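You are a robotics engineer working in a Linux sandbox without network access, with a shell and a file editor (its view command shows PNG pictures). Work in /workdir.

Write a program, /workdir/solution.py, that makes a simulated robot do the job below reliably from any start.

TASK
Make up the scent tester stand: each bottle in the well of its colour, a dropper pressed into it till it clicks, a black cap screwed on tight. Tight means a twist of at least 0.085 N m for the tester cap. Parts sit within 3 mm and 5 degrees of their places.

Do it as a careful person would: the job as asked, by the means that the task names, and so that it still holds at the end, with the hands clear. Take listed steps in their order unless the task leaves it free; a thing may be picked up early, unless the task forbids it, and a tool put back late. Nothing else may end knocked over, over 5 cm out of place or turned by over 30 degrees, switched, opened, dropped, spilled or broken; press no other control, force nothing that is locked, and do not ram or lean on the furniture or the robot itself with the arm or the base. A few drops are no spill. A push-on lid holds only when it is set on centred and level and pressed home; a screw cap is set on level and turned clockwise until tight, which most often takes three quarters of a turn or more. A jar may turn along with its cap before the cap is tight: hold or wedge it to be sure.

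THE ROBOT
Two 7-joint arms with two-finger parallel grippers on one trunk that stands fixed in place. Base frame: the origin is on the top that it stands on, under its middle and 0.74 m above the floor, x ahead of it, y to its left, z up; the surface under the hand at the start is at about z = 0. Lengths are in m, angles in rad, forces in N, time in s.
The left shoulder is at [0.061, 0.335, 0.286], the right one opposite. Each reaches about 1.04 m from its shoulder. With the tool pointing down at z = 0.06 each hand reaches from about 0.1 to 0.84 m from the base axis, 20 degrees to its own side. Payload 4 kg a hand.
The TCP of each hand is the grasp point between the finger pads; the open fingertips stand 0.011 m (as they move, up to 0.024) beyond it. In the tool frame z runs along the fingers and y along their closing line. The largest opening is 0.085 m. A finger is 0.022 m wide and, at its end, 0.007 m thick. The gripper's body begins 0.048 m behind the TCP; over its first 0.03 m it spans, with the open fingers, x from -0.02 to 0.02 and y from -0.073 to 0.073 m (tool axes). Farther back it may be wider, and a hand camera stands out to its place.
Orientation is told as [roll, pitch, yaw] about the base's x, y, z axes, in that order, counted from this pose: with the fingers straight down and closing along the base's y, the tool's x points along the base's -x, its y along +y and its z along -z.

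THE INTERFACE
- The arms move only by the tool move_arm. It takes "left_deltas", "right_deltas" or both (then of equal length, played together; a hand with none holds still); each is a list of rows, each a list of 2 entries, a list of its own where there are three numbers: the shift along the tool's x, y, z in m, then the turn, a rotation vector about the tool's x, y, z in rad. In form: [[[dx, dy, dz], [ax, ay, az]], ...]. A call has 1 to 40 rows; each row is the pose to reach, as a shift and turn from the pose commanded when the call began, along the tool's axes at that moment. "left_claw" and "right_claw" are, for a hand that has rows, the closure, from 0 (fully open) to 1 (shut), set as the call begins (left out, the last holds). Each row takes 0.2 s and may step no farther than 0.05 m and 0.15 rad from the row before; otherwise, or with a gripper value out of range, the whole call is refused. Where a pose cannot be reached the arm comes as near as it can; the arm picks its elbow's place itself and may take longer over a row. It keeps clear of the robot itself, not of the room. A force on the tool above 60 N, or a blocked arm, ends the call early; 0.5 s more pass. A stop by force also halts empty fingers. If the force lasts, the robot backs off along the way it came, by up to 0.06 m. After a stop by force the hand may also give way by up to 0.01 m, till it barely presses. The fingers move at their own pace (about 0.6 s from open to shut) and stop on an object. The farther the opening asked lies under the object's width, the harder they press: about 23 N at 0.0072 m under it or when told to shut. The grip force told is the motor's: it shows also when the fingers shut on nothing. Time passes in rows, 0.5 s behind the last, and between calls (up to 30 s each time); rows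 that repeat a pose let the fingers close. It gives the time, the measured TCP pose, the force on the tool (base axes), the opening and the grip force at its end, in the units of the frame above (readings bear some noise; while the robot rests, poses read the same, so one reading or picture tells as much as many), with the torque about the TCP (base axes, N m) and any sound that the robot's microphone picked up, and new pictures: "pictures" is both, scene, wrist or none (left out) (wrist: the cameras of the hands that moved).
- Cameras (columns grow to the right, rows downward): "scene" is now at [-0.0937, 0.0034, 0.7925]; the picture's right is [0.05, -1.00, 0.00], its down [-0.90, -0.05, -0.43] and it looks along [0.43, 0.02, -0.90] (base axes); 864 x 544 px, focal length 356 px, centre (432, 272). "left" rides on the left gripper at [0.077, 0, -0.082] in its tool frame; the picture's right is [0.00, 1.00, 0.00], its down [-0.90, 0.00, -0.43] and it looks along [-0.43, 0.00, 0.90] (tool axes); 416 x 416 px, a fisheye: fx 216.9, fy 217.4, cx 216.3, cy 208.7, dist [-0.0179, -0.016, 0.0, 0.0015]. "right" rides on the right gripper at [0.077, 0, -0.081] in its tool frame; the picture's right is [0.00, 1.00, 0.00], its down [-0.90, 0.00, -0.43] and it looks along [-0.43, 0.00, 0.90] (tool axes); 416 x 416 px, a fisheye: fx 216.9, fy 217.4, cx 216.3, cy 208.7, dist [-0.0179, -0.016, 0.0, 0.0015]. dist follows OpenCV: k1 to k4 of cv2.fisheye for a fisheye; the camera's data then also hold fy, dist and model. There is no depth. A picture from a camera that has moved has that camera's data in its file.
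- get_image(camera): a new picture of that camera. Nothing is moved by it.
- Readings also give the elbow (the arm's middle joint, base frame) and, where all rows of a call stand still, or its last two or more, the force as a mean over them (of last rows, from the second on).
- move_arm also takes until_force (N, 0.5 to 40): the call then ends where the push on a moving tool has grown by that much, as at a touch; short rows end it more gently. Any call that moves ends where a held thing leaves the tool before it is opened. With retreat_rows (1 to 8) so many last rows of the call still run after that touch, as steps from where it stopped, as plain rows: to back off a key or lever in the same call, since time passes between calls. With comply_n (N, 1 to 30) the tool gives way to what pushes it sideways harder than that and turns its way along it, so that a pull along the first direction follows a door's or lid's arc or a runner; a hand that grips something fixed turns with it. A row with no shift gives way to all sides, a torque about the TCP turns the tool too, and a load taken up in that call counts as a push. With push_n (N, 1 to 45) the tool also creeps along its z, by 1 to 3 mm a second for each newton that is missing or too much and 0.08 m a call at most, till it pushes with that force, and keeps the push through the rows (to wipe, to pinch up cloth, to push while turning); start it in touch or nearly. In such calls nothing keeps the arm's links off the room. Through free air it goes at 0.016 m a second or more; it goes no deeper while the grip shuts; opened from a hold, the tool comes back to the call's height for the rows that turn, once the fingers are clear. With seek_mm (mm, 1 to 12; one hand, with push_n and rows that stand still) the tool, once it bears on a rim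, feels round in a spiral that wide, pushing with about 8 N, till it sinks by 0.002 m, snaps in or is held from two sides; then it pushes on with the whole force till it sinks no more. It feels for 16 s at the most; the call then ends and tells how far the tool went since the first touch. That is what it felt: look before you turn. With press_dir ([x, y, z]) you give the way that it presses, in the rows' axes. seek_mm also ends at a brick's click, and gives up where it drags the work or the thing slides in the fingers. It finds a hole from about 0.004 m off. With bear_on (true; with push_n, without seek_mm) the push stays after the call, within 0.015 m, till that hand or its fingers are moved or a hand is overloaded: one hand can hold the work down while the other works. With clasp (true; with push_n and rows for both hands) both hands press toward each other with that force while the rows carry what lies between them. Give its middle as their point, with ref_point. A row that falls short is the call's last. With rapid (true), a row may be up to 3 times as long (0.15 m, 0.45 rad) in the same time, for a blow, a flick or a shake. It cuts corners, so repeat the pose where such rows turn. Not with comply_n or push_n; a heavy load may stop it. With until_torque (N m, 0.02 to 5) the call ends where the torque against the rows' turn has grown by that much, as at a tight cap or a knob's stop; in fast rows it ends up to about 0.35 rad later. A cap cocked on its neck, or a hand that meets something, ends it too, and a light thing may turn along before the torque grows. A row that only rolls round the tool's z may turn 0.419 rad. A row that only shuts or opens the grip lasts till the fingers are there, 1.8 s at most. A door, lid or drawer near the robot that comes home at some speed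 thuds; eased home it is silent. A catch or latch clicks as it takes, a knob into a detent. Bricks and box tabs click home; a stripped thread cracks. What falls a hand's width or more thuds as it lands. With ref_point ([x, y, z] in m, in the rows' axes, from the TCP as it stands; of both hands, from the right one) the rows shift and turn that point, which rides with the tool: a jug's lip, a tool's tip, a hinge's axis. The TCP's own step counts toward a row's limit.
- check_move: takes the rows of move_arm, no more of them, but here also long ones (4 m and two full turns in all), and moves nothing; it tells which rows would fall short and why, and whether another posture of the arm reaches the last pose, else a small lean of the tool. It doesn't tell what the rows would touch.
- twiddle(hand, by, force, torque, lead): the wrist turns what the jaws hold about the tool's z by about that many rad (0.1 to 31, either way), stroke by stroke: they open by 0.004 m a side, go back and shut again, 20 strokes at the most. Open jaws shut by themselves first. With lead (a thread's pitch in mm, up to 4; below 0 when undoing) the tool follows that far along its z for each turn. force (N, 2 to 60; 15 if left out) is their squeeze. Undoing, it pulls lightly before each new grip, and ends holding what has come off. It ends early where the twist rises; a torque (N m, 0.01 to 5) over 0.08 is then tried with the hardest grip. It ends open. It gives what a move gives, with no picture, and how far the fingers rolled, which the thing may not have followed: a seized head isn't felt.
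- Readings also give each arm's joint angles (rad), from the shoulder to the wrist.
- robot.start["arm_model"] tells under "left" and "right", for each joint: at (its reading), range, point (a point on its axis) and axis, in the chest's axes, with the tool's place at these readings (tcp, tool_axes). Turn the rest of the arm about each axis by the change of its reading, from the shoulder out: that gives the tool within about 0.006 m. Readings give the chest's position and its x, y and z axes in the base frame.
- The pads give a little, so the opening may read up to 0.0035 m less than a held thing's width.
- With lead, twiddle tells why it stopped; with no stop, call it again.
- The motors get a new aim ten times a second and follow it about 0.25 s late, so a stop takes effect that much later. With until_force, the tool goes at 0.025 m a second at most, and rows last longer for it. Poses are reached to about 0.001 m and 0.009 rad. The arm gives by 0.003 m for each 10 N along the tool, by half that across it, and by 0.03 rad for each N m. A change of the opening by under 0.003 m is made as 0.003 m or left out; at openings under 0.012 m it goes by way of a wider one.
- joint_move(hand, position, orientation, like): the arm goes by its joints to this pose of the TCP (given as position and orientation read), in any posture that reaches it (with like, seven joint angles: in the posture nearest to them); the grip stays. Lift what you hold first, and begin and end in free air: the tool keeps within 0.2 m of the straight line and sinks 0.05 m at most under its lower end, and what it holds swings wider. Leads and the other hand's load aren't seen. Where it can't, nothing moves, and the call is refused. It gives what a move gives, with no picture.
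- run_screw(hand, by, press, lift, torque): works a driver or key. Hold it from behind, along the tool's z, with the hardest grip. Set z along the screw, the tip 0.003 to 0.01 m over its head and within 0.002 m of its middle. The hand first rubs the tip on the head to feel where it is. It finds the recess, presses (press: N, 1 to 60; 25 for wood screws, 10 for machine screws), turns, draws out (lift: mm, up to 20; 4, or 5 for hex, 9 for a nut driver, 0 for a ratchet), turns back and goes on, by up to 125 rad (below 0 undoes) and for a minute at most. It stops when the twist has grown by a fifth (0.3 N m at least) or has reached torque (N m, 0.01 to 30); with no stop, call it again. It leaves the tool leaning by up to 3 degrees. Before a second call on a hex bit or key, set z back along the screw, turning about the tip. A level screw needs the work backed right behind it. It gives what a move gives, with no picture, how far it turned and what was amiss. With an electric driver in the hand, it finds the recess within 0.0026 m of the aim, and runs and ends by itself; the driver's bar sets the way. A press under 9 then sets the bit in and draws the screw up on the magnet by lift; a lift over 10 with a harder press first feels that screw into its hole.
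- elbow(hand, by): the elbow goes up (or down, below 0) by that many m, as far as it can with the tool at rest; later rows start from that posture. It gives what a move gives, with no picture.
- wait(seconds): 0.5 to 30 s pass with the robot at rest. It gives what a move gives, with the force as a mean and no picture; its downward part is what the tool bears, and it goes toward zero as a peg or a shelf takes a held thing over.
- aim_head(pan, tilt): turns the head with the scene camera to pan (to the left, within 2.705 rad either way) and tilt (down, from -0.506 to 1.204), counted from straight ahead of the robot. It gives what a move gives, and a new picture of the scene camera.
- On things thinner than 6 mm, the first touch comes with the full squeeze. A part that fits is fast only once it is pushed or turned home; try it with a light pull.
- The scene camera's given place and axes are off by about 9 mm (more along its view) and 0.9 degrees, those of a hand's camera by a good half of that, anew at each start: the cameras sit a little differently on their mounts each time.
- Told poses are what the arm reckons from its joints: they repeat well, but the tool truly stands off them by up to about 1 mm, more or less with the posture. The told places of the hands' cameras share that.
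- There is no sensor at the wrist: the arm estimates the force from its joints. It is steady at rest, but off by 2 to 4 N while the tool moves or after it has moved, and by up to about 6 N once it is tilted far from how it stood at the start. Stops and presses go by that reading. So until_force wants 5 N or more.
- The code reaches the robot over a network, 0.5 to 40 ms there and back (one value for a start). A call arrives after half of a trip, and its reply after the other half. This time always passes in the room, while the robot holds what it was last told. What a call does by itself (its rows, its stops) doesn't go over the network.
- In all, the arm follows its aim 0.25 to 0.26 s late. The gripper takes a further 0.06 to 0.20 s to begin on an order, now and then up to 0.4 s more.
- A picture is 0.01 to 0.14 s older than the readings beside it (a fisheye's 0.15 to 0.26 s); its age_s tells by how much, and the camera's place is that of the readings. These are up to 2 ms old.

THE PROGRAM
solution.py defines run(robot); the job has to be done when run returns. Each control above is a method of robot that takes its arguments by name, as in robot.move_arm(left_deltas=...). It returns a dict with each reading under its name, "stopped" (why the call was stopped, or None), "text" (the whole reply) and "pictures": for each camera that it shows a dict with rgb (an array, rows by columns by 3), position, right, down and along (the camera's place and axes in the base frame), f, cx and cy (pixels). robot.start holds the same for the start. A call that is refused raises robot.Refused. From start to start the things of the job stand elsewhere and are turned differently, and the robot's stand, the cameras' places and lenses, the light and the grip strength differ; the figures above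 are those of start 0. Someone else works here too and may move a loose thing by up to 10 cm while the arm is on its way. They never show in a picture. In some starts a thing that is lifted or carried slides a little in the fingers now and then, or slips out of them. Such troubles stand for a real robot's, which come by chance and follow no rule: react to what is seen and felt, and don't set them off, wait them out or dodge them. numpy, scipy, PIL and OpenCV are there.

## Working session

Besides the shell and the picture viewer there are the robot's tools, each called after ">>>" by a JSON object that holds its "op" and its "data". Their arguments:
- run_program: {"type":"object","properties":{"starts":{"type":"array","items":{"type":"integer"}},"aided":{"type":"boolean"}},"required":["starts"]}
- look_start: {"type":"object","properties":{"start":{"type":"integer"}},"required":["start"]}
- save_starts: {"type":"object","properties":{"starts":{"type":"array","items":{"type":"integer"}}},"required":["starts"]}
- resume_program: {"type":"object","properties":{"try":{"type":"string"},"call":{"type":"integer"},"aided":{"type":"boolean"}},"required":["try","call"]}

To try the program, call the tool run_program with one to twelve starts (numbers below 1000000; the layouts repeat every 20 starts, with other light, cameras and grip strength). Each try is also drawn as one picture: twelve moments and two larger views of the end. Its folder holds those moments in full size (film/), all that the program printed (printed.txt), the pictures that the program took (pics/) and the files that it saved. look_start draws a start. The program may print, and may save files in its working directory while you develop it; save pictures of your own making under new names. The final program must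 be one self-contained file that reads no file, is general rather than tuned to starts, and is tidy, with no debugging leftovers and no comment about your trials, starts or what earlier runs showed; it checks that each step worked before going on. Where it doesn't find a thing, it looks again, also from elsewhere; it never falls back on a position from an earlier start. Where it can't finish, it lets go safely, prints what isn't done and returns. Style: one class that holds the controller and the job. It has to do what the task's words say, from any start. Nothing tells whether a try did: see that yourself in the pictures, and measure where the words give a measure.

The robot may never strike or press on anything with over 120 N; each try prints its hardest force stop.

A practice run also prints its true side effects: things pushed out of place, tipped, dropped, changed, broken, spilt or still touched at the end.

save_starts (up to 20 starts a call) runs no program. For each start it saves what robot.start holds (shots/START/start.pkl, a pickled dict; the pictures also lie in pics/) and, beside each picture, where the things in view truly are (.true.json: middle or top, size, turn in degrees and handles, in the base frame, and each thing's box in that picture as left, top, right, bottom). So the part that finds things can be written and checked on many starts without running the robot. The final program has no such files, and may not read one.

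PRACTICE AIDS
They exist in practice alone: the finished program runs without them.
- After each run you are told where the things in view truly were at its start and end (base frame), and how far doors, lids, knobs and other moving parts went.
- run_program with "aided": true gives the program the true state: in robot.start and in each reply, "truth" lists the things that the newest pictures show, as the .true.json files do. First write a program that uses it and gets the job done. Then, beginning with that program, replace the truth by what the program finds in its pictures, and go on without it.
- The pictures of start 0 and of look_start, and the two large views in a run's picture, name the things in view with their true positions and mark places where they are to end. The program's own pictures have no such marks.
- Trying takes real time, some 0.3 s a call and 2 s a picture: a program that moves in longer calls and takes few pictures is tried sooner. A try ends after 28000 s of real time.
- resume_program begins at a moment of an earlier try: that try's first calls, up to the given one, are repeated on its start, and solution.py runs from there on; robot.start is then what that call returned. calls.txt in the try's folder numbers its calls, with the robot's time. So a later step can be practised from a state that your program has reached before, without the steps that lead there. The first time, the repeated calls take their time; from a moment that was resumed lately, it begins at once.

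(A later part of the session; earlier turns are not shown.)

```bash
cd /workdir; cat src/d_vision.py
```

```text
    # Seeing

    def look(self, camera):
        """A new picture, taken at rest."""
        self.command('wait', seconds=0.5)
        return self.shade(self.view(camera, self.robot.get_image(camera=camera)['pictures'][camera]))

    def view(self, camera, picture):
        """A picture with its camera, its edges, and which of its pixels show more than the robot."""
        told = shift(picture['position'])
        told[:3, :3] = Rotation.from_matrix(np.array([picture[axis] for axis in ('right', 'down', 'along')]).T).as_matrix()
        rgb = np.asarray(picture['rgb'], np.float32)
        view = Data(camera=camera, pose=told, colour=np.log(rgb + 8), edges=edge_field(rgb), dist=None,
                    focal=np.array([picture['f'], picture.get('fy', picture['f'])]),
                    centre=np.array([picture['cx'], picture['cy']]))
        view.grey, view.clear = view.colour.mean(2), 1
        if camera in HANDS:
            view.tool, view.opening = self.pose(camera), self.width(camera)
            view.pose = view.tool @ self.mounts.setdefault(camera, inv(view.tool) @ told)
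            view.dist = np.r_[picture['dist'][::-1], 1]
            view.clear = rays(view) @ view.pose[:3, 2] > 0.52
        view.clear = view.clear * cover(view, self.robot_blocks(camera))
        view.soft = blur(view.edges * view.clear[..., None], 1.2)
        return view

    def robot_blocks(self, camera):
        """The parts of the robot that may stand in a camera's way."""
        blocks = []
        for hand in HANDS:
            balls = np.vstack([finger_balls(self.width(hand)), body_balls(self.width(hand))])
            balls = placed([self.pose(hand)], balls[balls[:, 2] > -0.085] if hand == camera else balls)[0]
            if hand != camera:
                balls = np.vstack([balls, self.link_balls(hand, [self.posture(hand)])[0] + (0, 0, 0, 0.008)])
            blocks += ball_blocks(balls) + [block(self.pose(hand) @ shift(-0.07 * Z), (0.02, 0.06, 0.02))]
        return blocks + ([] if camera in HANDS else self.columns())

    def find_table(self, view):
        """Finds the table's far left corner, behind which the walls stand."""
        step = 0.005
        xs, ys = np.arange(-0.3, 1, step), np.arange(-0.85, 1, step)
        pixels = project(view, plane_grid(xs, ys, 0))
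        grey = sample(blur(view.grey, 1), pixels)
        clear = cv2.erode(sample(view.clear, pixels), np.ones((5, 5))) > 0.99

        def far_edge(axis, places, part):
            edge = np.minimum(np.abs(np.gradient(grey, axis=axis)) / 0.04, 1) * clear
            edge, seen = np.moveaxis(edge, axis, 0)[:, part], np.moveaxis(clear, axis, 0)[:, part]
            profile = spread(edge, 3, 1).sum(1) / (seen.sum(1) + 20)
            size = round(TABLE[axis] / step)
            return places[size + (profile[size:] * spread(profile, 13, 1)[:-size, 0]).argmax()]

        left = far_edge(1, ys, np.abs(xs - 0.3) < 0.35)
        self.corner = np.array((far_edge(0, xs, np.abs(np.abs(ys - left + TABLE[1] / 2) - 0.44) < 0.14), left))

    def trace_table(self, views):
        """Refines the table's corner by the shadows that run between it and the walls."""
        across = np.arange(-0.08, 0.08, 0.002)
        back, left = self.corner
        beside = left - TABLE[1] / 2 + np.r_[-0.55:-0.33:0.01, 0.33:0.55:0.01]
        grids = (plane_grid(back + across, beside, 0), plane_grid(np.arange(0, 0.6, 0.01), left + across, 0).swapaxes(0, 1))
        for axis, grid in enumerate(grids):
            profile = -1e-6 * np.abs(across)
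            for view in views:
                pixels = project(view, grid)
                trust = (sample(view.clear, pixels).min(0) > 0.99) / norm(grid[0] - view.pose[:3, 3], axis=1) ** 4
                profile = profile - np.tanh(np.gradient(sample(blur(view.grey, 0.7), pixels), axis=0) / 0.03) @ trust
            self.corner[axis] += across[profile.argmax()]

    def find_card(self, view):
        """Finds the instruction card by its edges and the lines that are printed on it."""
        half, height = CARD.width / 2, CARD.height
        across = np.array([(0, y, z) for y in np.linspace(-half, half, 30) for z in (0, 0.008, 0.138, 0.267)])
        upward = np.array([(0, y, z) for y in (-half, -0.067, 0.067, half) for z in np.linspace(0.01, 0.26, 30)])
        slopes = [np.minimum(np.abs(np.gradient(blur(view.grey, 0.7), axis=axis)) / 0.03, 1) for axis in (0, 1)]
        level, plumb = (blur(np.maximum(slopes[axis] - slopes[1 - axis], 0) * view.clear, 1.5) for axis in (0, 1))
        back, left = self.corner
        offsets = plane_grid(back - CARD.setback + np.arange(-0.06, 0.06, 0.005),
                             left - TABLE[1] / 2 + np.arange(-0.25, 0.25, 0.005), 0).reshape(-1, 1, 3)
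        best = 0
        for yaw in np.arange(-0.16, 0.17, 0.02):
            pose = self.card_pose(0, 0, yaw)
            score = (sample(level, project(view, moved(pose, across) + offsets)).mean(1)
                     + sample(plumb, project(view, moved(pose, upward) + offsets)).mean(1))
            if score.max() > best:
                best, self.card = score.max(), shift(offsets[score.argmax(), 0]) @ pose

    def shade(self, view):
        """Marks where a hand's view shows the table, and how it differs from a bare table."""
        view.pose = view.tool @ self.mounts[view.camera]
        view.rays, eye = rays(view), view.pose[:3, 3]
        view.range = np.float32(eye[2] / np.maximum(-view.rays[..., 2], 1e-3))
        ground = eye[:2] + view.rays[..., :2] * view.range[..., None]
        on_table = (np.abs(ground - self.corner + TABLE / 2) < TABLE / 2 - 0.012).all(2)
        behind = block(self.card @ turn(-CARD.lean * Y) @ shift(0.14 * X), (0.12, CARD.width / 2, 0), 0.012)
        view.table = view.clear * on_table * cover(view, self.room()[2:] + [behind])
        view.white = np.median(view.colour[view.table > 0 if view.table.any() else view.clear > 0], axis=0)
        view.tone = tones(view.colour - view.white, view.table)
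        view.pale = np.float32((view.tone.mean(2) > -0.75) & (np.ptp(view.tone, axis=2) < 0.3))
        pale = cv2.erode(view.pale * view.clear, np.ones((5, 5)))
        view.detail = (view.grey - blur(view.grey * pale, 1.5) / (blur(pale, 1.5) + 1e-3)) * pale
        return view

    def locate(self, fixture, views):
        """Searches the views for the stand or the board; gives its pose, or None."""
        step, edges = 0.004, top_edges(fixture)
        grid = plane_grid(*[edge - np.arange(0, size, step)[::-1] for edge, size in zip(self.corner, TABLE)],
                          2 * fixture.half[2])
        total, weight = 0, 1e-3
        for view in views:
            seen = view.table * (1 if fixture is STAND else cover(view, self.stand_blocks(), 0.008))
            pixels = project(view, grid)
            trust = sample(seen, pixels) * (0.3 / norm(grid - view.pose[:3, 3], axis=2)) ** 6
            total = total + trust * (sample(norm(view.tone, axis=2), pixels).clip(0, 0.5) - 0.25)
            weight = weight + trust
        beyond = (np.abs(plane_grid(*[step * np.arange(-45, 46)] * 2, 0)) - fixture.half).max(2)
        pattern = np.float32(beyond < 0) - 0.5 * ((beyond > 0.006) & (beyond < 0.018))
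        gains = np.array([cv2.filter2D(total / weight, -1, cv2.warpAffine(
            pattern, cv2.getRotationMatrix2D((45, 45), degrees, 1), pattern.shape), borderType=cv2.BORDER_CONSTANT)
                          for degrees in range(0, 180, 3)])
        index, row, column = np.unravel_index(gains.argmax(), gains.shape)
        pose = flat(*grid[row, column, :2], np.radians(3 * index))
        views = sorted(views, key=lambda view: 2 * norm(view.pose[:3, 3] - pose[:3, 3]) - agreement(view, pose, edges)[1])
        best = max((align(view, pose @ turn(angle * Z), edges, 14) for view, angle in product(views[:2], (0, np.pi))),
                   key=lambda found: found.score * found.share)
        return best.pose if best.score * best.share > 0.3 else None

    def stand_blocks(self, but_well=None):
        """The stand and what has been set into it."""
        blocks = [block(self.stand @ shift(STAND.half[2] * Z), STAND.half)]
        for well, level in enumerate(self.level):
            if level and well != but_well:
                blocks += [block(self.seat(well, 0.0335), (0.015, 0.015, 0.0335)),
                           block(self.seat(well, 0.07), (0.007, 0.007, PARTS[KINDS[level - 1]].top - 0.076), 0.006)]
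        return blocks

    def board_blocks(self):
        return [] if self.board is None else [block(self.board @ shift(BOARD.half[2] * Z), BOARD.half)]

    def held_blocks(self):
        return [block(self.pose(hand) @ held.offset, PARTS[held.kind].half)
                for hand, held in self.held.items() if held is not None]

    def calibrate(self, hand, views):
        """Finds how the hand's camera truly sits on its mount, from views of the stand and the fingers."""
        def sight(view, edges, pose, loose):
            return view, edges, lambda numbers: (view.pose @ inv(nudge(numbers)) @ inv(view.pose)
                                                 @ pose @ flat(*numbers[6:] * loose))

        for slide, fingers in ((18, False), (3, True)):
            sights = [sight(view, top_edges(STAND), self.stand, 1) for view in views]
            for view in views if fingers else ():
                unmasked = Data(**vars(view) | {'clear': np.ones_like(view.clear), 'soft': blur(view.edges, 1.2)})
                sights.append(sight(unmasked, pad_edges(view.opening), view.tool, 0))
            numbers = fit(sights, [0.008] * 3 + [0.015] * 3 + [0.02] * 3, (4, 3, 2, 1.5), slide)
            scores = [agreement(view, place(numbers), edges)[0] for view, edges, place in sights]
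            self.mounts[hand], self.stand = self.mounts[hand] @ nudge(numbers), self.stand @ flat(*numbers[6:])
            for view in views:
                view.pose = view.tool @ self.mounts[hand]
        if not views or np.median(scores[:len(views)]) < 0.6:
            raise RuntimeError(f'the {hand} camera does not show the stand where it should be')

    def look_at(self, target, height, hands=HANDS, roll=None):
        """A picture of a place on the table from a hand's camera, as a list that is empty if none gets there."""
        run = self.viewpoint(target, height, hands, roll)
        if run is None:
            return []
        self.attempt(run)
        if self.held[run.hand] is None:
            self.set_opening(run.hand, WIDEST)
        return [self.look(run.hand)]

    def get_bearings(self):
        """Finds the walls, the card and the stand, tunes the hands' cameras and maps the table."""
        view = self.view('scene', self.command('aim_head', pan=0.0, tilt=1.12)['pictures']['scene'])
        self.find_table(view)
        self.find_card(view)
        middle = self.corner[1] - TABLE[1] / 2
        spots = [(0.42, 0.34), (0.17, 0.36), (0.4, 0), (0.17, 0), (0.17, -0.36), (0.42, -0.34)]
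        views = [view for x, y in spots for view in self.look_at((x, middle + y), 0.25)]
        self.trace_table(views)
        self.stand = self.locate(STAND, [self.shade(view) for view in views])
        if self.stand is None:
            raise RuntimeError('the stand was not found')
        for hand in HANDS:
            way = -np.sign(self.posture(hand)[6])
            close = [view for roll, height in ((-2.2, 0.23), (-0.8, 0.16), (0.8, 0.23), (2.2, 0.16))
                     for view in self.look_at(self.stand[:2, 3], height, [hand], way * roll)]
            self.calibrate(hand, close)
            views += close
        self.take_stock(views)

    def take_stock(self, views):
        """Reads the furniture's places, the wells' colours and the loose things from the views."""
        self.trace_table([self.shade(view) for view in views[:6]])
        cards = [align(view, self.card, card_edges(), 20) for view in views[:6]]
        card = max(cards, key=lambda found: found.score * found.share)
        self.card = card.pose if card.score * card.share > 0.15 else self.card
        views = [self.shade(view) for view in views]
        self.board = self.locate(BOARD, views)
        views.sort(key=lambda view: agreement(view, self.stand, top_edges(STAND))[1])
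        field = plane_grid(np.linspace(-0.021, 0.021, 9), np.linspace(-0.008, 0.008, 5), 2 * STAND.half[2])
        self.tags = unit(np.median([[hue(view, moved(self.stand, field + (*tag, 0))) for tag in TAGS]
                                    for view in views[-3:]], axis=0))
        for view in views:
            self.map_table(view)

    def look_over(self, spot):
        for view in self.look_at(spot, 0.18):
            self.inspect(view)

    def survey(self, kind):
        """Searches the table from near by until a thing of the kind turns up."""
        middle = self.corner[1] - TABLE[1] / 2
        spots = np.array(list(product((0.1, 0.29, 0.48), middle + np.arange(-2, 3) * 0.22)))
        spots += self.random.uniform(-0.04, 0.04, 2)
        for spot in [self.last_place, *spots[np.argsort(norm(spots - self.last_place, axis=1))]]:
            self.look_over(spot)
            if any(thing.kind == kind and self.open_wells(thing) for thing in self.things):
                return

    def forget(self, thing):
        self.things = [other for other in self.things if other is not thing]

    def note(self, view, sighting, thing):
        """Enters a sighting of a thing, and takes its pixels out of the view."""
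        kind, pose = sighting.kind, sighting.pose
        if kind == 'bottle':
            thing.clues = thing.clues + label_clue(view, pose)
            thing.well = self.well_for(thing.clues)
        elif kind == 'cap':
            thing.clues = thing.clues + mouth_clue(view, pose)
            pose = pose @ turn(np.pi * X) if pose[:3, 2] @ thing.clues < 0 else pose
        else:
            thing.clues = thing.clues / 2 + pose[:3, 2] * sighting.lead / sighting.distance ** 2
            pose = settle(view, kind, thing.pose).pose if unit(thing.clues) @ pose[:3, 2] < 0.7 else pose
        if sighting.distance < max(thing.distance, 0.3):
            thing.pose, thing.distance = pose, sighting.distance
        self.things = [other for other in self.things if other is not thing and gaps(
            np.r_[other.pose[:3, 3], 0.002], [block(pose, PARTS[kind].half)]) > 0] + [thing]
        rest = 1 - silhouette(view, kind, pose)
        view.free = view.free * cv2.erode(rest, np.ones((5, 5)))
        view.clear, view.detail = view.clear * rest, view.detail * cv2.erode(rest, np.ones((5, 5)))
        view.seen.append(thing)

    def well_for(self, colour):
        return int((self.tags @ colour).argmax()) if norm(colour) > 0.1 else None

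    def review(self, view, thing):
        """Looks whether a known thing is still where it was."""
        kind, distance = thing.kind, norm(thing.pose[:3, 3] - view.pose[:3, 3])
        if (distance > SIGHT or not among(thing, self.things) or among(thing, view.seen)
                or showing(view, view.clear, kind, thing.pose) < 0.6):
            return
        if kind == 'dropper':
            sighting = recognise(view, [kind], project(view, thing.pose[:3, 3]))
        else:
            sighting = settle(view, kind, thing.pose, int(view.focal[0] * 0.006 / distance))
        if sighting.worth > PARTS[kind].least[0]:
            self.note(view, sighting, thing)
        elif distance < max(1.1 * thing.distance, 0.3) and showing(view, view.free, kind, thing.pose) > 0.9:
            self.forget(thing)

    def discover(self, view, pixel, kinds):
        """Tries what could stand or lie at a pixel, and enters the best fit if it is good."""
        if not sample(view.free, pixel):
            return
        best = recognise(view, kinds, pixel)
        kind, pose = best.kind, best.pose
        known = [thing for thing in self.things if thing.kind == kind and norm(thing.pose[:3, 3] - pose[:3, 3]) < 0.011]
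        if (best.worth > PARTS[kind].least[0 if known else 1] and best.distance < SIGHT
                and showing(view, view.free, kind, pose) > (0.85 if kind == 'dropper' else 0.65)):
            self.note(view, best, known[0] if known else self.new_thing(kind, pose))

    def new_thing(self, kind, pose, clues=np.zeros(3)):
        return Data(kind=kind, pose=pose, distance=np.inf, clues=clues, well=self.well_for(clues))

    def map_table(self, view):
        """Brings the list of loose things up to date with a view; gives those that it shows."""
        view.seen = []
        view.free = (view.table * (view.range < SIGHT + 0.04) * cv2.erode(view.clear, np.ones((9, 9)), borderValue=0)
                     * cover(view, self.stand_blocks() + self.board_blocks() + self.held_blocks(), 0.002))
        things = sorted(self.things, key=lambda thing: norm(thing.pose[:3, 3] - view.pose[:3, 3]))
        for thing in things:
            if thing.kind != 'dropper':
                self.review(view, thing)
        for pixel in dark_seeds(view):
            self.discover(view, pixel, ('bottle', 'cap'))
        for pixel in pale_seeds(view):
            self.discover(view, pixel, ('dropper',))
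        for thing in things:
            if thing.kind == 'dropper':
                self.review(view, thing)
        return view.seen

    def check_held(self, hand, views):
        """Finds how far the thing has slid between the fingers; gives its pose as the last view shows it.

        One view cannot tell all ways of sliding apart, so it is first of all read for a slide downward.
        """
        held, tool = self.held[hand], self.pose(hand)
        down = turn(np.arctan2(-tool[2, 0], -tool[2, 2]) * Y)

        def place(view, numbers):
            return (shift(numbers[2:] * (view.camera != hand)) @ tool
                    @ shift(moved(down, (numbers[0], 0, numbers[1]))) @ held.offset)

        spreads = np.array((0.002, 0.004, 0.001, 0.001, 0.001))
        tried = np.array(list(product(np.arange(-4, 5) * 0.001, np.arange(-4, 8) * 0.0015, [0], [0], [0])))
        plain = (len(views) > 1) | (tried[:, 0] == 0)
        scores = 0.06 * plain - 0.01 * ((tried / spreads) ** 2).sum(1)
        for view in views:
            edges = outline(held.kind, view, tool @ held.offset)
            for index, numbers in enumerate(tried):
                pixels, normals, lengths = drawn(view, place(view, numbers), edges)
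                scores[index] += response(view.soft, pixels, normals) @ lengths / lengths.sum()
        start = tried[scores.argmax()]
        if len(views) == 1 and plain[scores.argmax()]:
            spreads[0] /= 100
        numbers = start + fit([(view, held.kind, lambda numbers, view=view: place(view, start + numbers))
                               for view in views], spreads / 2, (2.5, 1.5, 1))
        poses = [place(view, numbers) for view in views]
        scores = [agreement(view, pose, outline(held.kind, view, pose)) for view, pose in zip(views, poses)]
        numbers *= 0 if np.mean(scores, axis=0).min() < 0.3 else 0.5 if norm(numbers[:2]) < 0.0028 else 1
        own, last = place(views[0], numbers), place(views[-1], numbers)
        held.offset = inv(tool) @ own
        return last

    def follow(self, fixture, pose, view):
        """The pose of the stand or the board as a view shows it; looks for it anew if it has been moved."""
        view = masked(view, self.stand_blocks()[fixture is STAND:] + self.held_blocks() + self.columns())
        edges = top_edges(fixture)
        if agreement(view, pose, edges)[1] < 0.35 or norm(pose[:3, 3] - view.pose[:3, 3]) > SIGHT:
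            return pose
        found = align(view, pose, np.vstack([edges, foot_edges(fixture, view, pose)]), 3, doubt=0.0005).pose
        if np.greater([agreement(view, found, part)[0] for part in (edges, edges[edges[:, 3] == 0])], fixture.least).all():
            return found
        return self.locate(fixture, [near for roll in (-1.5, 1.5) for near in self.look_at(pose[:2, 3], 0.27, roll=roll)])

    def follow_stand(self, view):
        pose = self.follow(STAND, self.stand, view)
        if pose is None:
            raise RuntimeError('the stand is not where it was')
        self.stand = pose

    def inspect(self, view):
        """Brings all that stands on the table up to date with a view; gives the loose things that it shows."""
        self.follow_stand(view)
        if self.board is not None:
            self.board = self.follow(BOARD, self.board, view)
        return self.map_table(view)
```

```bash
cd /workdir; cat src/e_plan.py
```

```text
    # Planning

    def doubt(self, hand, pose):
        """The cost of a pose like one that has failed before."""
        return sum(hand == tried and np.abs(pose - before).max() < 0.04 for tried, before in self.failed)

    @staticmethod
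    def squeeze(poses, opening, blocks):
        """The cost of how closely the hand passes the obstacles on its way down."""
        way = [shift(height * Z) @ poses[-1] for height in (0, 0.012, 0.03, 0.06)] + [poses[0]]
        gap = min(gaps(placed(way, finger_balls(opening)), blocks).min(),
                  gaps(placed(way, body_balls(opening)), blocks).min() - 0.003)
        return 50 * max(0.012 - gap, 0) if gap > 0.0005 else np.inf

    @staticmethod
    def sunk(tool, bite, opening, width):
        """The tool pushed on till its tips are a bite past its origin or near the table; else None."""
        tool = tool @ shift((bite - tip_reach(width)) * Z)
        back = max(0.0015 - lowest_tip(tool, (opening, width)), 0) / -tool[2, 2]
        return tool @ shift(-back * Z) if bite - back > 0.0025 else None

    def plain_grips(self, thing):
        """Grips round the thing's middle, from any side and at any lean; a skew grip turns it square."""
        part, upright = PARTS[thing.kind], is_upright(thing.pose)
        anchor = thing.pose[:3, 3] + (0.009 * Z if upright and thing.kind == 'bottle' else 0)
        yaw = rest_yaw(thing.pose)
        for quarter, skew, lean in product(range(4), (0, 0.3, -0.3, 0.6, -0.6), (0, 0.26, -0.26, 0.52, -0.52, 0.73, -0.73)):
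            width, length = 2 * np.array(part.half)[[0, 0] if upright else [2, 0] if quarter % 2 else [0, 2]]
            tool = shift(anchor) @ turn((yaw + quarter * np.pi / 2 + skew) * Z) @ DOWN @ turn(lean * Y)
            for spare, cost in ((0.022, 0), (0.01, 0.25)):
                opening = width * np.cos(skew) + length * abs(np.sin(skew)) + spare
                pose = self.sunk(tool @ shift(0.009 * np.sin(lean) * X), part.bite, opening, width)
                if pose is not None and opening < WIDEST:
                    yield Data(tool=pose, offset=inv(pose) @ slid(thing.pose, (0, 0, skew)), opening=opening,
                               width=width, cost=cost + 0.9 * abs(lean) + 6 * abs(skew) + (width > length), passable=False)

    def foot_grips(self, thing):
        """Grips across the foot of a lying thing that leave its head free for the other hand."""
        part = PARTS[thing.kind]
        taker = hand_balls(part.openings[0])
        for flip, pitch in product((0, np.pi), (0, 0.22, -0.18, 0.44, 0.66)):
            local = (shift((part.edge - 0.005 * abs(np.tan(pitch))) * Z) @ ACROSS @ turn(pitch * Y)
                     @ shift(-0.011 * X) @ turn(flip * Z))
            meeting = inv(local @ shift((part.bite - tip_reach(part.foot_width)) * Z)) @ inv(shift(part.reach * Z) @ ALONG)
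            if gaps(placed([meeting], taker), ball_blocks(body_balls(part.foot_width))).min() < 0.002:
                continue
            for roll, opening in product((0,) if thing.kind == 'bottle' else (0, 0.2, -0.2), part.openings):
                rolled = thing.pose @ turn(roll * Z)
                pose = self.sunk(rolled @ local, part.bite, opening, part.foot_width)
                if pose is not None:
                    cost = (0.9 * abs(pitch) + 1.6 * abs(roll) + 0.25 * (opening < part.openings[0])
                            + flip * (0.12 if thing.kind == 'dropper' else 0.03))
                    yield Data(tool=pose, offset=inv(pose) @ rolled, opening=opening, width=part.foot_width,
                               cost=cost, passable=True)

    def open_wells(self, thing):
        """The wells that are ready for this thing."""
        ready = [well for well, level in enumerate(self.level) if level == KINDS.index(thing.kind)]
        return [well for well in ready if thing.kind != 'bottle' or well == thing.well]

    def insertion_poses(self, kind, offset, well, spin):
        return approach(self.seat(well, PARTS[kind].seat) @ turn(spin * Z) @ inv(offset), 0.034)

    def insertion(self, hand, kind, offset, wells):
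        """The best way for a hand to set what it holds into one of the wells, or None."""
        best = None
        count = 4 if kind == 'bottle' else 12
        for well in wells:
            blocks = self.clutter(but_well=well)
            for spin in np.arange(count) * 2 * np.pi / count:
                poses = self.insertion_poses(kind, offset, well, spin)
                run = self.stations(hand, poses)
                if run is None:
                    continue
                run.well, run.spin = well, spin
                run.cost += self.squeeze(poses, PARTS[kind].head_width + 0.01, blocks) + self.doubt(hand, poses[-1])
                run.cost += 0.1 * abs(run.postures[-1, 6] + SIDE[hand] * (kind == 'cap'))
                if run.cost < (best.cost if best else np.inf):
                    best = run
        return best

    def takers(self, thing, known):
        """For each hand, the well to which it had best take this thing when it is handed it."""
        wells = self.open_wells(thing)
        offset = shift(PARTS[thing.kind].reach * Z) @ ALONG
        for hand, well in product(HANDS, wells):
            if (hand, well) not in known:
                known[hand, well] = self.insertion(hand, thing.kind, offset, [well])
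        return {hand: min((Data(well=well, cost=known[hand, well].cost - (known[OTHER[hand], well] is None))
                           for well in wells if known[hand, well]), key=lambda way: way.cost, default=None)
                for hand in HANDS}

    def choose(self, things):
        """The best plan to bring one of the things to its well, or at least to a better place; or None."""
        known, plans = {}, []
        for thing in things:
            upright = is_upright(thing.pose)
            takers = self.takers(thing, known)
            blocks = self.clutter(but_thing=thing)
            grips = list(self.plain_grips(thing)) + ([] if upright else list(self.foot_grips(thing)))
            best = None
            for grip in sorted(grips, key=lambda grip: grip.cost + 4 * (not upright and not grip.passable)):
                direct = grip.passable or (upright and thing.kind == 'bottle')
                if best and best.cost < grip.cost + 4 * (not direct) - 1:
                    break
                poses = approach(grip.tool, 0.048 if upright else 0.033)
                cost = grip.cost + self.squeeze(poses, grip.opening, blocks)
                for run in (self.stations(hand, poses) for hand in HANDS if cost < np.inf):
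                    if run is None:
                        continue
                    if grip.passable:
                        goal = takers[OTHER[run.hand]]
                    else:
                        goal = direct and self.insertion(run.hand, thing.kind, grip.offset, self.open_wells(thing))
                    total = cost + run.cost + self.doubt(run.hand, grip.tool) + (goal.cost if goal else 5)
                    if best is None or total < best.cost:
                        best = Data(thing=thing, grip=grip, run=run, cost=total, well=goal.well if goal else None)
            plans += [best] if best else []
        return min(plans, key=lambda plan: plan.cost, default=None)

    def meeting(self, giver):
        """Runs for both hands to pass a thing in the air, over a free part of the table."""
        held, taker = self.held[giver], OTHER[giver]
        part, blocks, best = PARTS[held.kind], self.clutter(), None
        rise = np.pi / 4 - np.arcsin(held.offset[2, 2]) / 2
        for x, y, yaw in product((0.32, 0.39), (0, -0.08, 0.08), (0, 0.35, -0.35)):
            pose = flat(x, y, yaw + SIDE[taker] * np.pi / 2, 0.165) @ turn((np.pi / 2 - rise) * Y)
            give = pose @ inv(held.offset)
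            giving = self.stations(giver, [give, give @ shift(-0.07 * Z)])
            below = gaps(np.array([x, y, 0.02, 0]), blocks)
            for flip in (0, np.pi) if giving else ():
                offset = shift(part.reach * Z) @ turn(flip * Z) @ ALONG
                take = pose @ inv(offset)
                taking = self.stations(taker, [take @ shift(-0.06 * Z), take])
                if taking is None or gaps(placed([give, take], body_balls(0.045)), blocks).min() < 0.015:
                    continue
                cost = (giving.cost + taking.cost + 0.3 * abs(yaw) + 4 * max(0.06 - below, 0)
                        + self.doubt(giver, give) + self.doubt(taker, take))
                if best is None or cost < best.cost:
                    best = Data(giving=giving, taking=taking, offset=offset, cost=cost)
        if best is None:
            raise RuntimeError('the hands find no place to meet')
        return best

    def resting_place(self, hand):
        """A run that lays the held thing on a free spot in reach of both hands; a bottle upright if it can be."""
        held = self.held[hand]
        blocks, best = self.clutter(), None
        axis = held.offset[:3, 2]
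        angle = np.arctan2(axis[0], -axis[2])
        if abs(axis[1]) > 0.7:
            lean = 0.0
        elif held.kind == 'bottle' and abs(angle) < 0.85:
            lean = angle
        else:
            lean = min((angle + np.pi / 2, angle - np.pi / 2, angle - 1.5 * np.pi, angle + 1.5 * np.pi),
                       key=lambda value: abs(value - 0.05))
        tool = DOWN @ turn(np.clip(lean, -0.75, 0.95) * Y)
        pose = tool @ held.offset
        lowest = min(moved(pose, rims(held.kind)[:, :3])[:, 2].min(), lowest_tip(tool, (held.width,)))
        tool = shift(np.r_[-pose[:2, 3], 0.001 - lowest]) @ tool
        spots = [(x, y) for x, y in product(np.arange(0.2, 0.5, 0.03), np.arange(-0.27, 0.28, 0.03))
                 if all(0.26 < norm(arm.shoulder[:2] - (x, y)) < 0.67 for arm in self.arms.values())]
        room = gaps(np.c_[spots, np.tile((0.01, 0), (len(spots), 1))], blocks)
        for index, yaw in product(np.argsort(-room)[:6], np.arange(8) * np.pi / 4):
            poses = approach(flat(*spots[index], yaw) @ tool, 0.02)
            run = self.stations(hand, poses)
            if run is not None:
                run.cost += self.squeeze(poses, held.width + 0.015, blocks) - 10 * min(room[index], 0.08)
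                run.cost += self.doubt(hand, poses[-1])
                best = run if run.cost < (best.cost if best else np.inf) else best
        if best is None:
            raise RuntimeError(f'there is no free spot for the {held.kind}')
        return best

    def viewpoint(self, target, height, hands=HANDS, roll=None):
        """A run to where a hand's camera looks down on the target, with the wrist near a given roll."""
        blocks, best = self.room(), None
        for hand, yaw in product(hands, np.arange(12) * np.pi / 6):
            tool = flat(*target, yaw, height) @ DOWN @ shift(-0.04 * X)
            offset = tool[:2, 3] - self.arms[hand].shoulder[:2]
            for nearest in (0.22, 0.3):
                change = np.clip(norm(offset), nearest, 0.62) - norm(offset)
                pose = shift(np.r_[unit(offset) * change, 0]) @ tool
                run = self.stations(hand, [pose])
                if run is None or gaps(placed([pose], body_balls(WIDEST)), blocks).min() < 0.025:
                    continue
                run.cost += 8 * abs(change) + (0 if roll is None else abs(run.postures[0, 6] - roll))
                best = run if best is None or run.cost < best.cost else best
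        return best
```

```bash
cd /workdir; cat src/f_job.py; cat dev/log.py; cat dev/stress2.py
```

```text
    # The job

    def attempt(self, run, meeting=False):
        """Travels to a run, which counts as failed until it has been carried out."""
        self.trying = (run.hand, run.poses[-1])
        self.travel(run, meeting)

    def go_on(self, run, index):
        """Moves to just above a run's end, if the hand is still about at this pose of it; tells whether it was."""
        offset, rotation = between(self.pose(run.hand), run.poses[index])
        if norm(offset) > (0.015 if index else 0.04) or norm(rotation) > 0.3:
            return False
        self.trying = (run.hand, run.poses[-1])
        if not self.can_reach(run.hand, *run.poses[index:]):
            raise RuntimeError(f'the {run.hand} arm does not reach far enough')
        self.reach(run.hand, *run.poses[index:2])
        return True

    def candidates(self, kind):
        """The known things of a kind that a well is waiting for; searches if there are none."""
        for searching in (False, True):
            if searching:
                self.survey(kind)
            things = [thing for thing in self.things if thing.kind == kind and self.open_wells(thing)]
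            if things:
                return things
        raise RuntimeError(f'no {kind} was found')

    def next_plan(self, kind):
        """The plan for the next thing of a kind; if all are hemmed in, for one that is in the way."""
        things = self.candidates(kind)
        plan = self.choose(things)
        if plan is None:
            place = things[self.random.integers(len(things))].pose[:3, 3]
            self.look_over(place[:2])
            plan = (self.choose(self.candidates(kind))
                    or self.choose([thing for thing in self.things if norm(thing.pose[:3, 3] - place) < 0.06]))
        if plan is None:
            raise RuntimeError(f'there is no free grip on any {kind}')
        return plan

    def close_in(self, kind):
        """Brings a hand over a thing, looking from high and from low; gives the plan for it."""
        plan = self.next_plan(kind)
        for _ in range(6):
            hand, thing, seen = plan.run.hand, plan.thing, []
            self.attempt(plan.run)
            self.set_opening(hand, plan.grip.opening)
            for index in (0, 1):
                seen += self.inspect(self.look(hand))
                plan = (among(thing, self.things) and self.choose([thing])) or self.next_plan(kind)
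                if plan.thing is not thing or plan.run.hand != hand or not self.go_on(plan.run, index):
                    break
                self.set_opening(hand, plan.grip.opening)
            else:
                if among(thing, seen) or self.doubt(hand, plan.grip.tool):
                    return plan
                self.forget(thing)
                self.lost = thing.pose[:2, 3]
                raise RuntimeError(f'the {thing.kind} cannot be seen from the {hand} hand')
        raise RuntimeError(f'no hand got over a {kind}')

    def feel_to(self, hand, goal):
        """Moves the open hand round a thing; a single stop by force may be the arm's own doing."""
        if self.glide(hand, goal, until_force=10):
            self.reach(hand, goal, until_force=10)

    def pick(self, plan):
        hand, grip, thing = plan.run.hand, plan.grip, plan.thing
        self.lost = thing.pose[:2, 3]
        self.feel_to(hand, grip.tool)
        width = self.set_opening(hand, 0)
        self.forget(thing)
        if abs(width - grip.width) > (0.0012 if grip.passable and thing.kind == 'dropper' else 0.005):
            self.set_opening(hand, max(grip.opening, width + 0.006))
            raise RuntimeError(f'the grip on the {thing.kind} is {width * 1000:.1f} mm wide')
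        self.lost = None
        self.held[hand] = Data(kind=thing.kind, clues=thing.clues, well=plan.well, passable=grip.passable,
                               offset=grip.offset, width=width, tries=0)
        self.reach(hand, plan.run.poses[0])
        self.check_held(hand, [self.look(hand)])

    def set_down(self, hand):
        held, run = self.held[hand], self.resting_place(hand)
        self.attempt(run)
        self.inspect(self.look(hand))
        if self.squeeze(run.poses, held.width + 0.015, self.clutter()) == np.inf:
            raise RuntimeError(f'the spot for the {held.kind} is taken')
        for _ in range(2):
            self.glide(hand, run.poses[2], until_force=8)
        pose = rested(held.kind, self.pose(hand) @ held.offset)
        self.let_go(hand, held.width + 0.015)
        self.things.append(self.new_thing(held.kind, pose, held.clues if held.kind == 'bottle' else 5 * pose[:3, 2]))
        self.reach(hand, run.poses[0])
        self.inspect(self.look(hand))

    def take_over(self, taker, kind, goal):
        """Closes the hand on the head of a thing in the other hand; the grip's width tells whether it is right."""
        part = PARTS[kind]
        for _ in range(3):
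            self.reach(taker, goal @ shift(-0.02 * Z))
            self.feel_to(taker, goal)
            width = self.set_opening(taker, 0)
            if abs(width - part.head_width) < 0.0012:
                return width
            self.set_opening(taker, part.openings[0])
            goal = goal @ shift(np.sign(part.head_width - width) * 0.0025 * Z)
        raise RuntimeError(f'the {taker} hand got no proper hold on the {kind}')

    def hand_over(self, giver):
        """Passes the held thing to the other hand; where that hand truly stands is seen from the giver."""
        taker, held = OTHER[giver], self.held[giver]
        opening, meeting = PARTS[held.kind].openings[0], self.meeting(giver)
        self.attempt(meeting.giving)
        self.attempt(meeting.taking, meeting=True)
        self.set_opening(taker, opening)
        own, facing = self.look(giver), self.look(taker)
        facing.pose = self.mismatch[taker] @ facing.pose
        seen = self.check_held(giver, [own, facing])
        width = self.take_over(taker, held.kind, inv(self.mismatch[taker]) @ seen @ inv(meeting.offset))
        given = self.pose(giver) @ held.offset
        held = self.held[taker] = Data(**vars(held) | dict(passable=False, offset=meeting.offset, width=width, tries=0))
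        self.let_go(giver, opening)
        self.reach(giver, meeting.giving.poses[1])
        own, facing, tool = self.look(taker), self.look(giver), self.pose(taker)
        self.mismatch[taker] = shift(sideways(facing, tool, width) * tool[:3, 0])
        facing.pose = inv(self.mismatch[taker]) @ facing.pose
        held.offset = shift(between(self.mismatch[taker] @ tool, given)[0] * X) @ held.offset
        self.check_held(taker, [own, facing])

    def line_up(self, hand, well):
        """Holds the thing just above its place, as freshly seen; gives the pose at which it is in."""
        held = self.held[hand]
        for _ in range(3):
            run = self.insertion(hand, held.kind, held.offset, [well])
            if run is None:
                break
            self.attempt(run)
            for index in (0, 1):
                view = self.look(hand)
                self.check_held(hand, [view])
                self.follow_stand(view)
                run.poses = self.insertion_poses(held.kind, held.offset, well, run.spin)
                if not self.go_on(run, index):
                    break
            else:
                return run.poses[2]
        raise RuntimeError(f'the {hand} hand cannot get over well {well + 1}')

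    def is_in(self, hand, goal):
        """Tells whether the held thing has got down to its goal, or has been heard to snap in."""
        return 'snap' in self.sounds or self.pose(hand)[2, 3] - goal[2, 3] <= PARTS[self.held[hand].kind].slack

    def sink(self, hand, goal):
        """Lowers the held thing till it bears; gives how far above the goal it has stopped."""
        for _ in range(2):
            if not self.is_in(hand, goal):
                self.glide(hand, shift(-0.009 * Z) @ goal, until_force=7)
        return self.pose(hand)[2, 3] - goal[2, 3]

    def lower(self, hand, goal):
        """Lowers the thing into its place; if it lands on the rim, hops round in a spiral till it goes in."""
        held, height = self.held[hand], self.sink(hand, goal)
        if held.kind == 'cap' and height > 0.02:
            held.offset, held.well = held.offset @ turn(np.pi * X), None
            raise RuntimeError('the cap is held upside down')
        for probe in PROBES:
            if not self.is_in(hand, goal):
                aim = shift(moved(turn(heading(goal[:3, 0]) * Z), probe)) @ goal
                self.glide(hand, shift(0.004 * Z) @ self.pose(hand), shift((height + 0.004) * Z) @ aim)
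                height = self.sink(hand, aim)
        if height < -0.0075 or not self.is_in(hand, goal):
            raise RuntimeError(f'the {held.kind} does not go into its place')

    def click_in(self, hand):
        """Presses the dropper till it snaps in; in between, a loosened grip lets it right itself."""
        held = self.held[hand]
        for force in (18, 24, 32):
            self.press(hand, force, rows=8)
            if 'snap' in self.sounds:
                return
            self.set_opening(hand, held.width + 0.004)
            self.set_opening(hand, 0)
        held.well = None
        raise RuntimeError('the dropper did not click')

    def free_roll(self, hand, well, way):
        """How far the hand can roll one way over a well, up to a stroke's length."""
        pose, blocks = self.pose(hand), self.clutter(but_well=well) + self.arm_blocks(OTHER[hand])
        for angle in np.arange(0.1, 2.05, 0.1):
            if (gaps(placed([pose @ turn(way * angle * Z)], body_balls(0.04)), blocks).min() < 0.004
                    or abs(self.posture(hand)[6] + SIDE[hand] * way * angle) > 2.5):
                break
        return angle - 0.1

    def stroke(self, hand, well, way):
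        """Rolls the open hand back, then turns the cap on (way 1) or back (way -1) as far as there is room."""
        self.glide(hand, self.pose(hand) @ turn(-way * self.free_roll(hand, well, -way) * Z))
        options = {'torque': CAP_TORQUE, 'lead': CAP_LEAD_MM} if way > 0 else {'torque': 4 * CAP_TORQUE}
        reply = self.command('twiddle', hand=hand, by=way * max(self.free_roll(hand, well, way), 0.5), force=20, **options)
        if self.width(hand) < PARTS['cap'].head_width / 2:
            self.lost = self.pose(hand)[:2, 3]
            raise RuntimeError('the cap has fallen off its bottle')
        return max(abs(reply['fingers rolled']), 0.4), 'torque asked' in reply['text']

    def run_down(self, hand, well):
        """Starts the gripped cap on its thread and turns it till it withstands two strokes; gives the angle."""
        self.press(hand, 5, rows=3)
        turned, tight = self.free_roll(hand, well, 1), 0
        self.glide(hand, self.pose(hand) @ turn(turned * Z), push_n=5)
        self.let_go(hand, PARTS['cap'].head_width + 0.01)
        while turned < CAP_TURN[1] and tight < 2:
            angle, resists = self.stroke(hand, well, 1)
            turned, tight = turned + angle, (tight + 1) * resists
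        return turned

    def screw_cap(self, hand, well):
        """Screws the cap on; one that binds too early or never is turned back and started anew."""
        least, most = CAP_TURN
        turned = self.run_down(hand, well)
        if least < turned < most:
            return
        while turned > -1:
            turned -= self.stroke(hand, well, -1)[0]
        self.set_opening(hand, 0)
        if not least < self.run_down(hand, well) < most:
            self.faults.append(f'the cap in well {well + 1} is not properly tight')

    def insert(self, hand):
        kind, well = self.held[hand].kind, self.held[hand].well
        goal = self.line_up(hand, well)
        self.sounds = ''
        self.lower(hand, goal)
        if kind == 'dropper':
            self.click_in(hand)
        elif kind == 'cap':
            self.screw_cap(hand, well)
        self.let_go(hand, PARTS[kind].head_width + 0.01)
        self.level[well] += 1

    def advance(self, kind):
        """Takes the next step toward setting in a thing of the kind."""
        hand = next((hand for hand in HANDS if self.held[hand] is not None), None)
        if hand is None:
            return self.pick(self.close_in(kind))
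        held = self.held[hand]
        held.tries += 1
        if held.well is None or held.tries > 3:
            return self.set_down(hand)
        return self.hand_over(hand) if held.passable else self.insert(hand)

    def recover(self):
        """Draws the hands apart and up, and looks at the place where a thing may have been lost."""
        close = norm(self.pose('left')[:3, 3] - self.pose('right')[:3, 3]) < 0.08
        for hand in HANDS:
            if close and self.held[hand] is None:
                self.set_opening(hand, max(self.width(hand), 0.028))
                self.glide(hand, self.pose(hand) @ shift(-0.06 * Z))
        for hand in HANDS:
            self.rise(hand)
        if self.lost is not None:
            self.last_place, self.lost = self.lost, None
            self.look_over(self.last_place)

    def persist(self, step, done, patience):
        """Repeats a step until it is done or patience is at an end; setbacks use it up faster."""
        while patience > 0 and not done():
            patience -= 1
            self.trying = None
            try:
                self.recover()
                step()
            except (RuntimeError, self.robot.Refused) as setback:
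                print(f'Setback at {self.state["t"]:.0f} s: {setback}')
                self.failed += [self.trying] if self.trying else []
                patience -= 3
        return done()

    def finish(self):
        """Puts down what the hands still hold and takes them out of the way."""
        for hand in HANDS:
            if self.held[hand] is not None:
                self.set_down(hand)
        for hand in HANDS:
            self.park(hand)
        self.finished = True

    def work(self):
        if self.persist(self.get_bearings, lambda: self.tags is not None, 16):
            for level, kind in enumerate(KINDS):
                self.persist(lambda: self.advance(kind), lambda: level not in self.level, 90)
        self.persist(self.finish, lambda: self.finished, 16)
        self.faults += [f'well {well + 1} lacks its {", ".join(KINDS[level:])}'
                        for well, level in enumerate(self.level) if level < len(KINDS)]
        for fault in self.faults:
            print(f'Not done: {fault}.')


def run(robot):
    TesterStand(robot).work()


import pickle, sys, traceback, time
NAMES = ['jasmine', 'orange', 'apple', 'peony', 'sandalwood']


def kind_of(n):
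    return 'cap' if 'cap' in n else 'dropper' if 'insert' in n else 'bottle' if n.split()[0] in NAMES else None


def mm(v):
    return (np.array(v) * 1000).round(1).tolist()


class Logged(TesterStand):
    """dev only: logs views and calls"""
    def __init__(self, robot):
        super().__init__(robot)
        self.log, self.calls, self.truth, self.known = [], [], robot.start.get('truth'), {}
        self.out = open('trace.txt', 'w')
        self.setbacks = 0

    def say(self, *a):
        print(f'{self.state["t"]:7.1f}', *a, file=self.out, flush=True)

    def command(self, control, **k):
        t0 = self.state['t']
        try:
            return super().command(control, **k)
        finally:
            o = self.state
            if control != 'wait':
                hand = k.get('hand') or ('left' if 'left_deltas' in k else 'right')
                extra = [l[:110] for l in o.get('text', '').split('\n') if not l.startswith(('left', 'right', 'chest', 'head', 't:', 'truth', 'picture')) and len(l) < 450]
                dq = '' if 'like' not in k else 'dq %.2f' % np.abs(np.array(k['like']) - self.posture(hand)).max()
                f = sys._getframe(1); names = []
                while f and len(names) < 4:
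                    names.append(f.f_code.co_name); f = f.f_back
                self.say('  ', '<'.join(names[:3]), hand[0], 'dt %.1f' % (o['t'] - t0), np.round(o[hand + '_position'], 4).tolist(), 'w', o[hand + '_grip_width'],
                         'F', o[hand + '_contact_force'], 'q', np.round(self.posture(hand), 2).tolist(), dq,
                         {a: round(float(b), 2) for a, b in k.items() if a in ('by', 'until_force', 'push_n', 'seek_mm')} or '', extra or '')

    def look(self, camera):
        self.command('wait', seconds=0.5)
        o = self.robot.get_image(camera=camera)
        self.truth = o.get('truth')
        self.known.update({t['name']: t for t in self.truth or [] if kind_of(t['name']) not in ('cap', 'dropper')})
        view = self.shade(self.view(camera, o['pictures'][camera]))
        f = sys._getframe(1)
        view.truth, view.index = self.truth, len(self.log)
        self.log.append(dict(camera=camera, tag=f.f_code.co_name, up=f.f_back.f_code.co_name, truth=self.truth,
                             picture={k: v for k, v in o['pictures'][camera].items() if k != 'rgb'},
                             png=cv2.imencode('.png', o['pictures'][camera]['rgb'])[1].tobytes(),
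                             state={k: v for k, v in self.state.items() if k not in ('pictures', 'truth', 'text')},
                             held={h: v and dict(vars(v)) for h, v in self.held.items()}, level=list(self.level),
                             things=[dict(vars(t)) for t in self.things], stand=self.stand, board=self.board, tags=self.tags, card=self.card,
                             mounts={k: v.copy() for k, v in self.mounts.items()}, trying=self.trying))
        self.say('LOOK', len(self.log) - 1, camera, f.f_code.co_name)
        return view

    def true_of(self, kind, place):
        ts = [t for t in list(self.known.values()) + (self.truth or []) if kind_of(t['name']) == kind]
        return min(ts, key=lambda t: norm(np.array(t['centre']) - place), default=None)

    def check_held(self, hand, views):
        held = self.held[hand]; before = held.offset.copy()
        pose = super().check_held(hand, views)
        want = self.pose(hand) @ held.offset; t = self.true_of(held.kind, want[:3, 3])
        err = t and mm(self.pose(hand)[:3, :3].T @ (np.array(t['centre']) - want[:3, 3]))
        self.say('HELD', hand, held.kind, len(views), 'change', mm(held.offset[:3, 3] - before[:3, 3]), 'err', err,
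                 'tilt %.1f' % np.degrees(np.arccos(np.clip(want[2, 2], -1, 1))), t and t['tilt'])
        return pose

    def follow(self, fixture, pose, view):
        n = len(self.log)
        new = super().follow(fixture, pose, view)
        if new is None or len(self.log) > n or norm(new[:3, 3] - pose[:3, 3]) > 0.004:
            self.say('FOLLOW', 'stand' if fixture is STAND else 'board', view.index, new is not None and mm(new[:3, 3] - pose[:3, 3]))
        return new

    def lower(self, hand, goal):
        held = self.held[hand]; t = self.true_of(held.kind, (self.pose(hand) @ held.offset)[:3, 3])
        st = next((s for s in self.known.values() if 'stand' in s['name']), None)
        if t and st:
            target = moved(flat(*st['centre'][:2], np.radians(st['yaw'])), (*WELLS[held.well], 0))
            if held.kind != 'bottle':
                target = np.array(self.true_of('bottle', target)['centre'])
            then = np.array(self.log[-1]['state'][hand + '_position'])
            self.say('AIM', held.kind, t['name'], 'well', held.well, 'miss', mm((np.array(t['centre']) + goal[:3, 3] - then - target)[:2]), 'tilt', t['tilt'])
        try:
            super().lower(hand, goal)
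        finally:
            self.say('LOWERED', held.kind, 'height', mm(self.pose(hand)[2, 3] - goal[2, 3]))

    def hand_over(self, giver):
        super().hand_over(giver)
        self.say('MISMATCH', OTHER[giver], mm(self.mismatch[OTHER[giver]][:3, 3]), 'offset', mm(self.held[OTHER[giver]].offset[:3, 3]))

    def insert(self, hand):
        kind, well = self.held[hand].kind, self.held[hand].well
        super().insert(hand)
        self.say('SEATED', kind, well)

    def pick(self, plan):
        th = plan.thing; t = self.true_of(th.kind, th.pose[:3, 3])
        self.say('PICK', th.kind, t and t['name'], 'well', th.well, 'err', t and mm(th.pose[:3, :3].T @ (np.array(t['centre']) - th.pose[:3, 3])), 'clues', np.round(th.clues, 2).tolist(),
                 'yaw %.0f' % np.degrees(heading(th.pose[:3, 0 if is_upright(th.pose) else 2])), t and t['yaw'])
        super().pick(plan)

    def take_stock(self, views):
        super().take_stock(views)
        self.say('STOCK', [(k, sum(t.kind == k for t in self.things)) for k in KINDS], sorted(t.well for t in self.things if t.well is not None),
                 'false', [(t.kind, mm(t.pose[:2, 3])) for t in self.things if self.known and min(norm(np.array(u['centre']) - t.pose[:3, 3]) for e in self.log for u in e['truth'] if kind_of(u['name']) == t.kind) > 0.008])

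    def forget(self, thing):
        if sys._getframe(1).f_code.co_name != 'pick':
            t = self.true_of(thing.kind, thing.pose[:3, 3])
            self.say('FORGET', thing.kind, mm(thing.pose[:2, 3]), 'true off', t and round(norm(np.array(t['centre']) - thing.pose[:3, 3]) * 1000))
        super().forget(thing)

    def choose(self, things):
        plan = super().choose(things)
        if plan is None:
            self.say('NOPLAN', [(t.kind, mm(t.pose[:2, 3])) for t in things])
            return plan
        g = plan.grip
        self.say('PLAN', plan.thing.kind, plan.thing.pose[:3, 3].round(3).tolist(), plan.run.hand, 'well', plan.well, 'cost %.2f' % plan.cost,
                 'lean %.0f' % np.degrees(np.arccos(min(1, -g.tool[2, 2]))), 'open', round(g.opening, 3), 'pass', g.passable, 'off', g.offset[:3, 3].round(4).tolist())
        return plan

    def persist(self, step, done, tries):
        def traced():
            try:
                step()
            except Exception as e:
                self.say('SETBACK', repr(e)[:150], [f.name for f in traceback.extract_tb(e.__traceback__)][2:])
                self.setbacks += 1
                if self.setbacks > 18:
                    raise KeyboardInterrupt
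                raise
        return super().persist(traced, done, tries)

    def work(self):
        try:
            super().work()
        except KeyboardInterrupt:
            pass
        finally:
            pickle.dump(dict(log=self.log, start={k: v for k, v in self.robot.start.items() if k != 'pictures'}, corner=self.corner, card=self.card), open('log.pkl', 'wb'))
            print('END t', self.state['t'], 'level', self.level, 'pics', len(self.log))


def run(robot):
    Logged(robot).work()


class Stress(Logged):
    """dev only: makes the program believe the stand or a thing elsewhere, as if it had been moved"""
    picks = ups = 0

    def coin(self):
        return int(abs(self.robot.start['left_position'][0]) * 1e4) % 3

    def jolt(self):
        a = self.state['t'] * 7.3; d = (0.03 + 0.07 * (self.state['t'] * 3.1 % 1)) * np.array([np.cos(a), np.sin(a)])
        self.say('JOLT', mm(d)); return (*d, 0.3 * np.sin(3 * a))

    def line_up(self, hand, well):
        self.ups += 1
        if self.ups == (1, 4, 8)[self.coin()]:
            self.stand = slid(self.stand, self.jolt())
        return super().line_up(hand, well)

    def next_plan(self, kind):
        plan = super().next_plan(kind)
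        if sys._getframe(1).f_code.co_name == 'close_in' and 'seen' not in sys._getframe(1).f_locals:
            self.picks += 1
            if self.picks in (2 + self.coin(), 7 + self.coin()):
                plan.thing.pose = slid(plan.thing.pose, self.jolt())
                plan = self.choose([plan.thing]) or plan
        return plan


def run(robot):
    Stress(robot).work()
```

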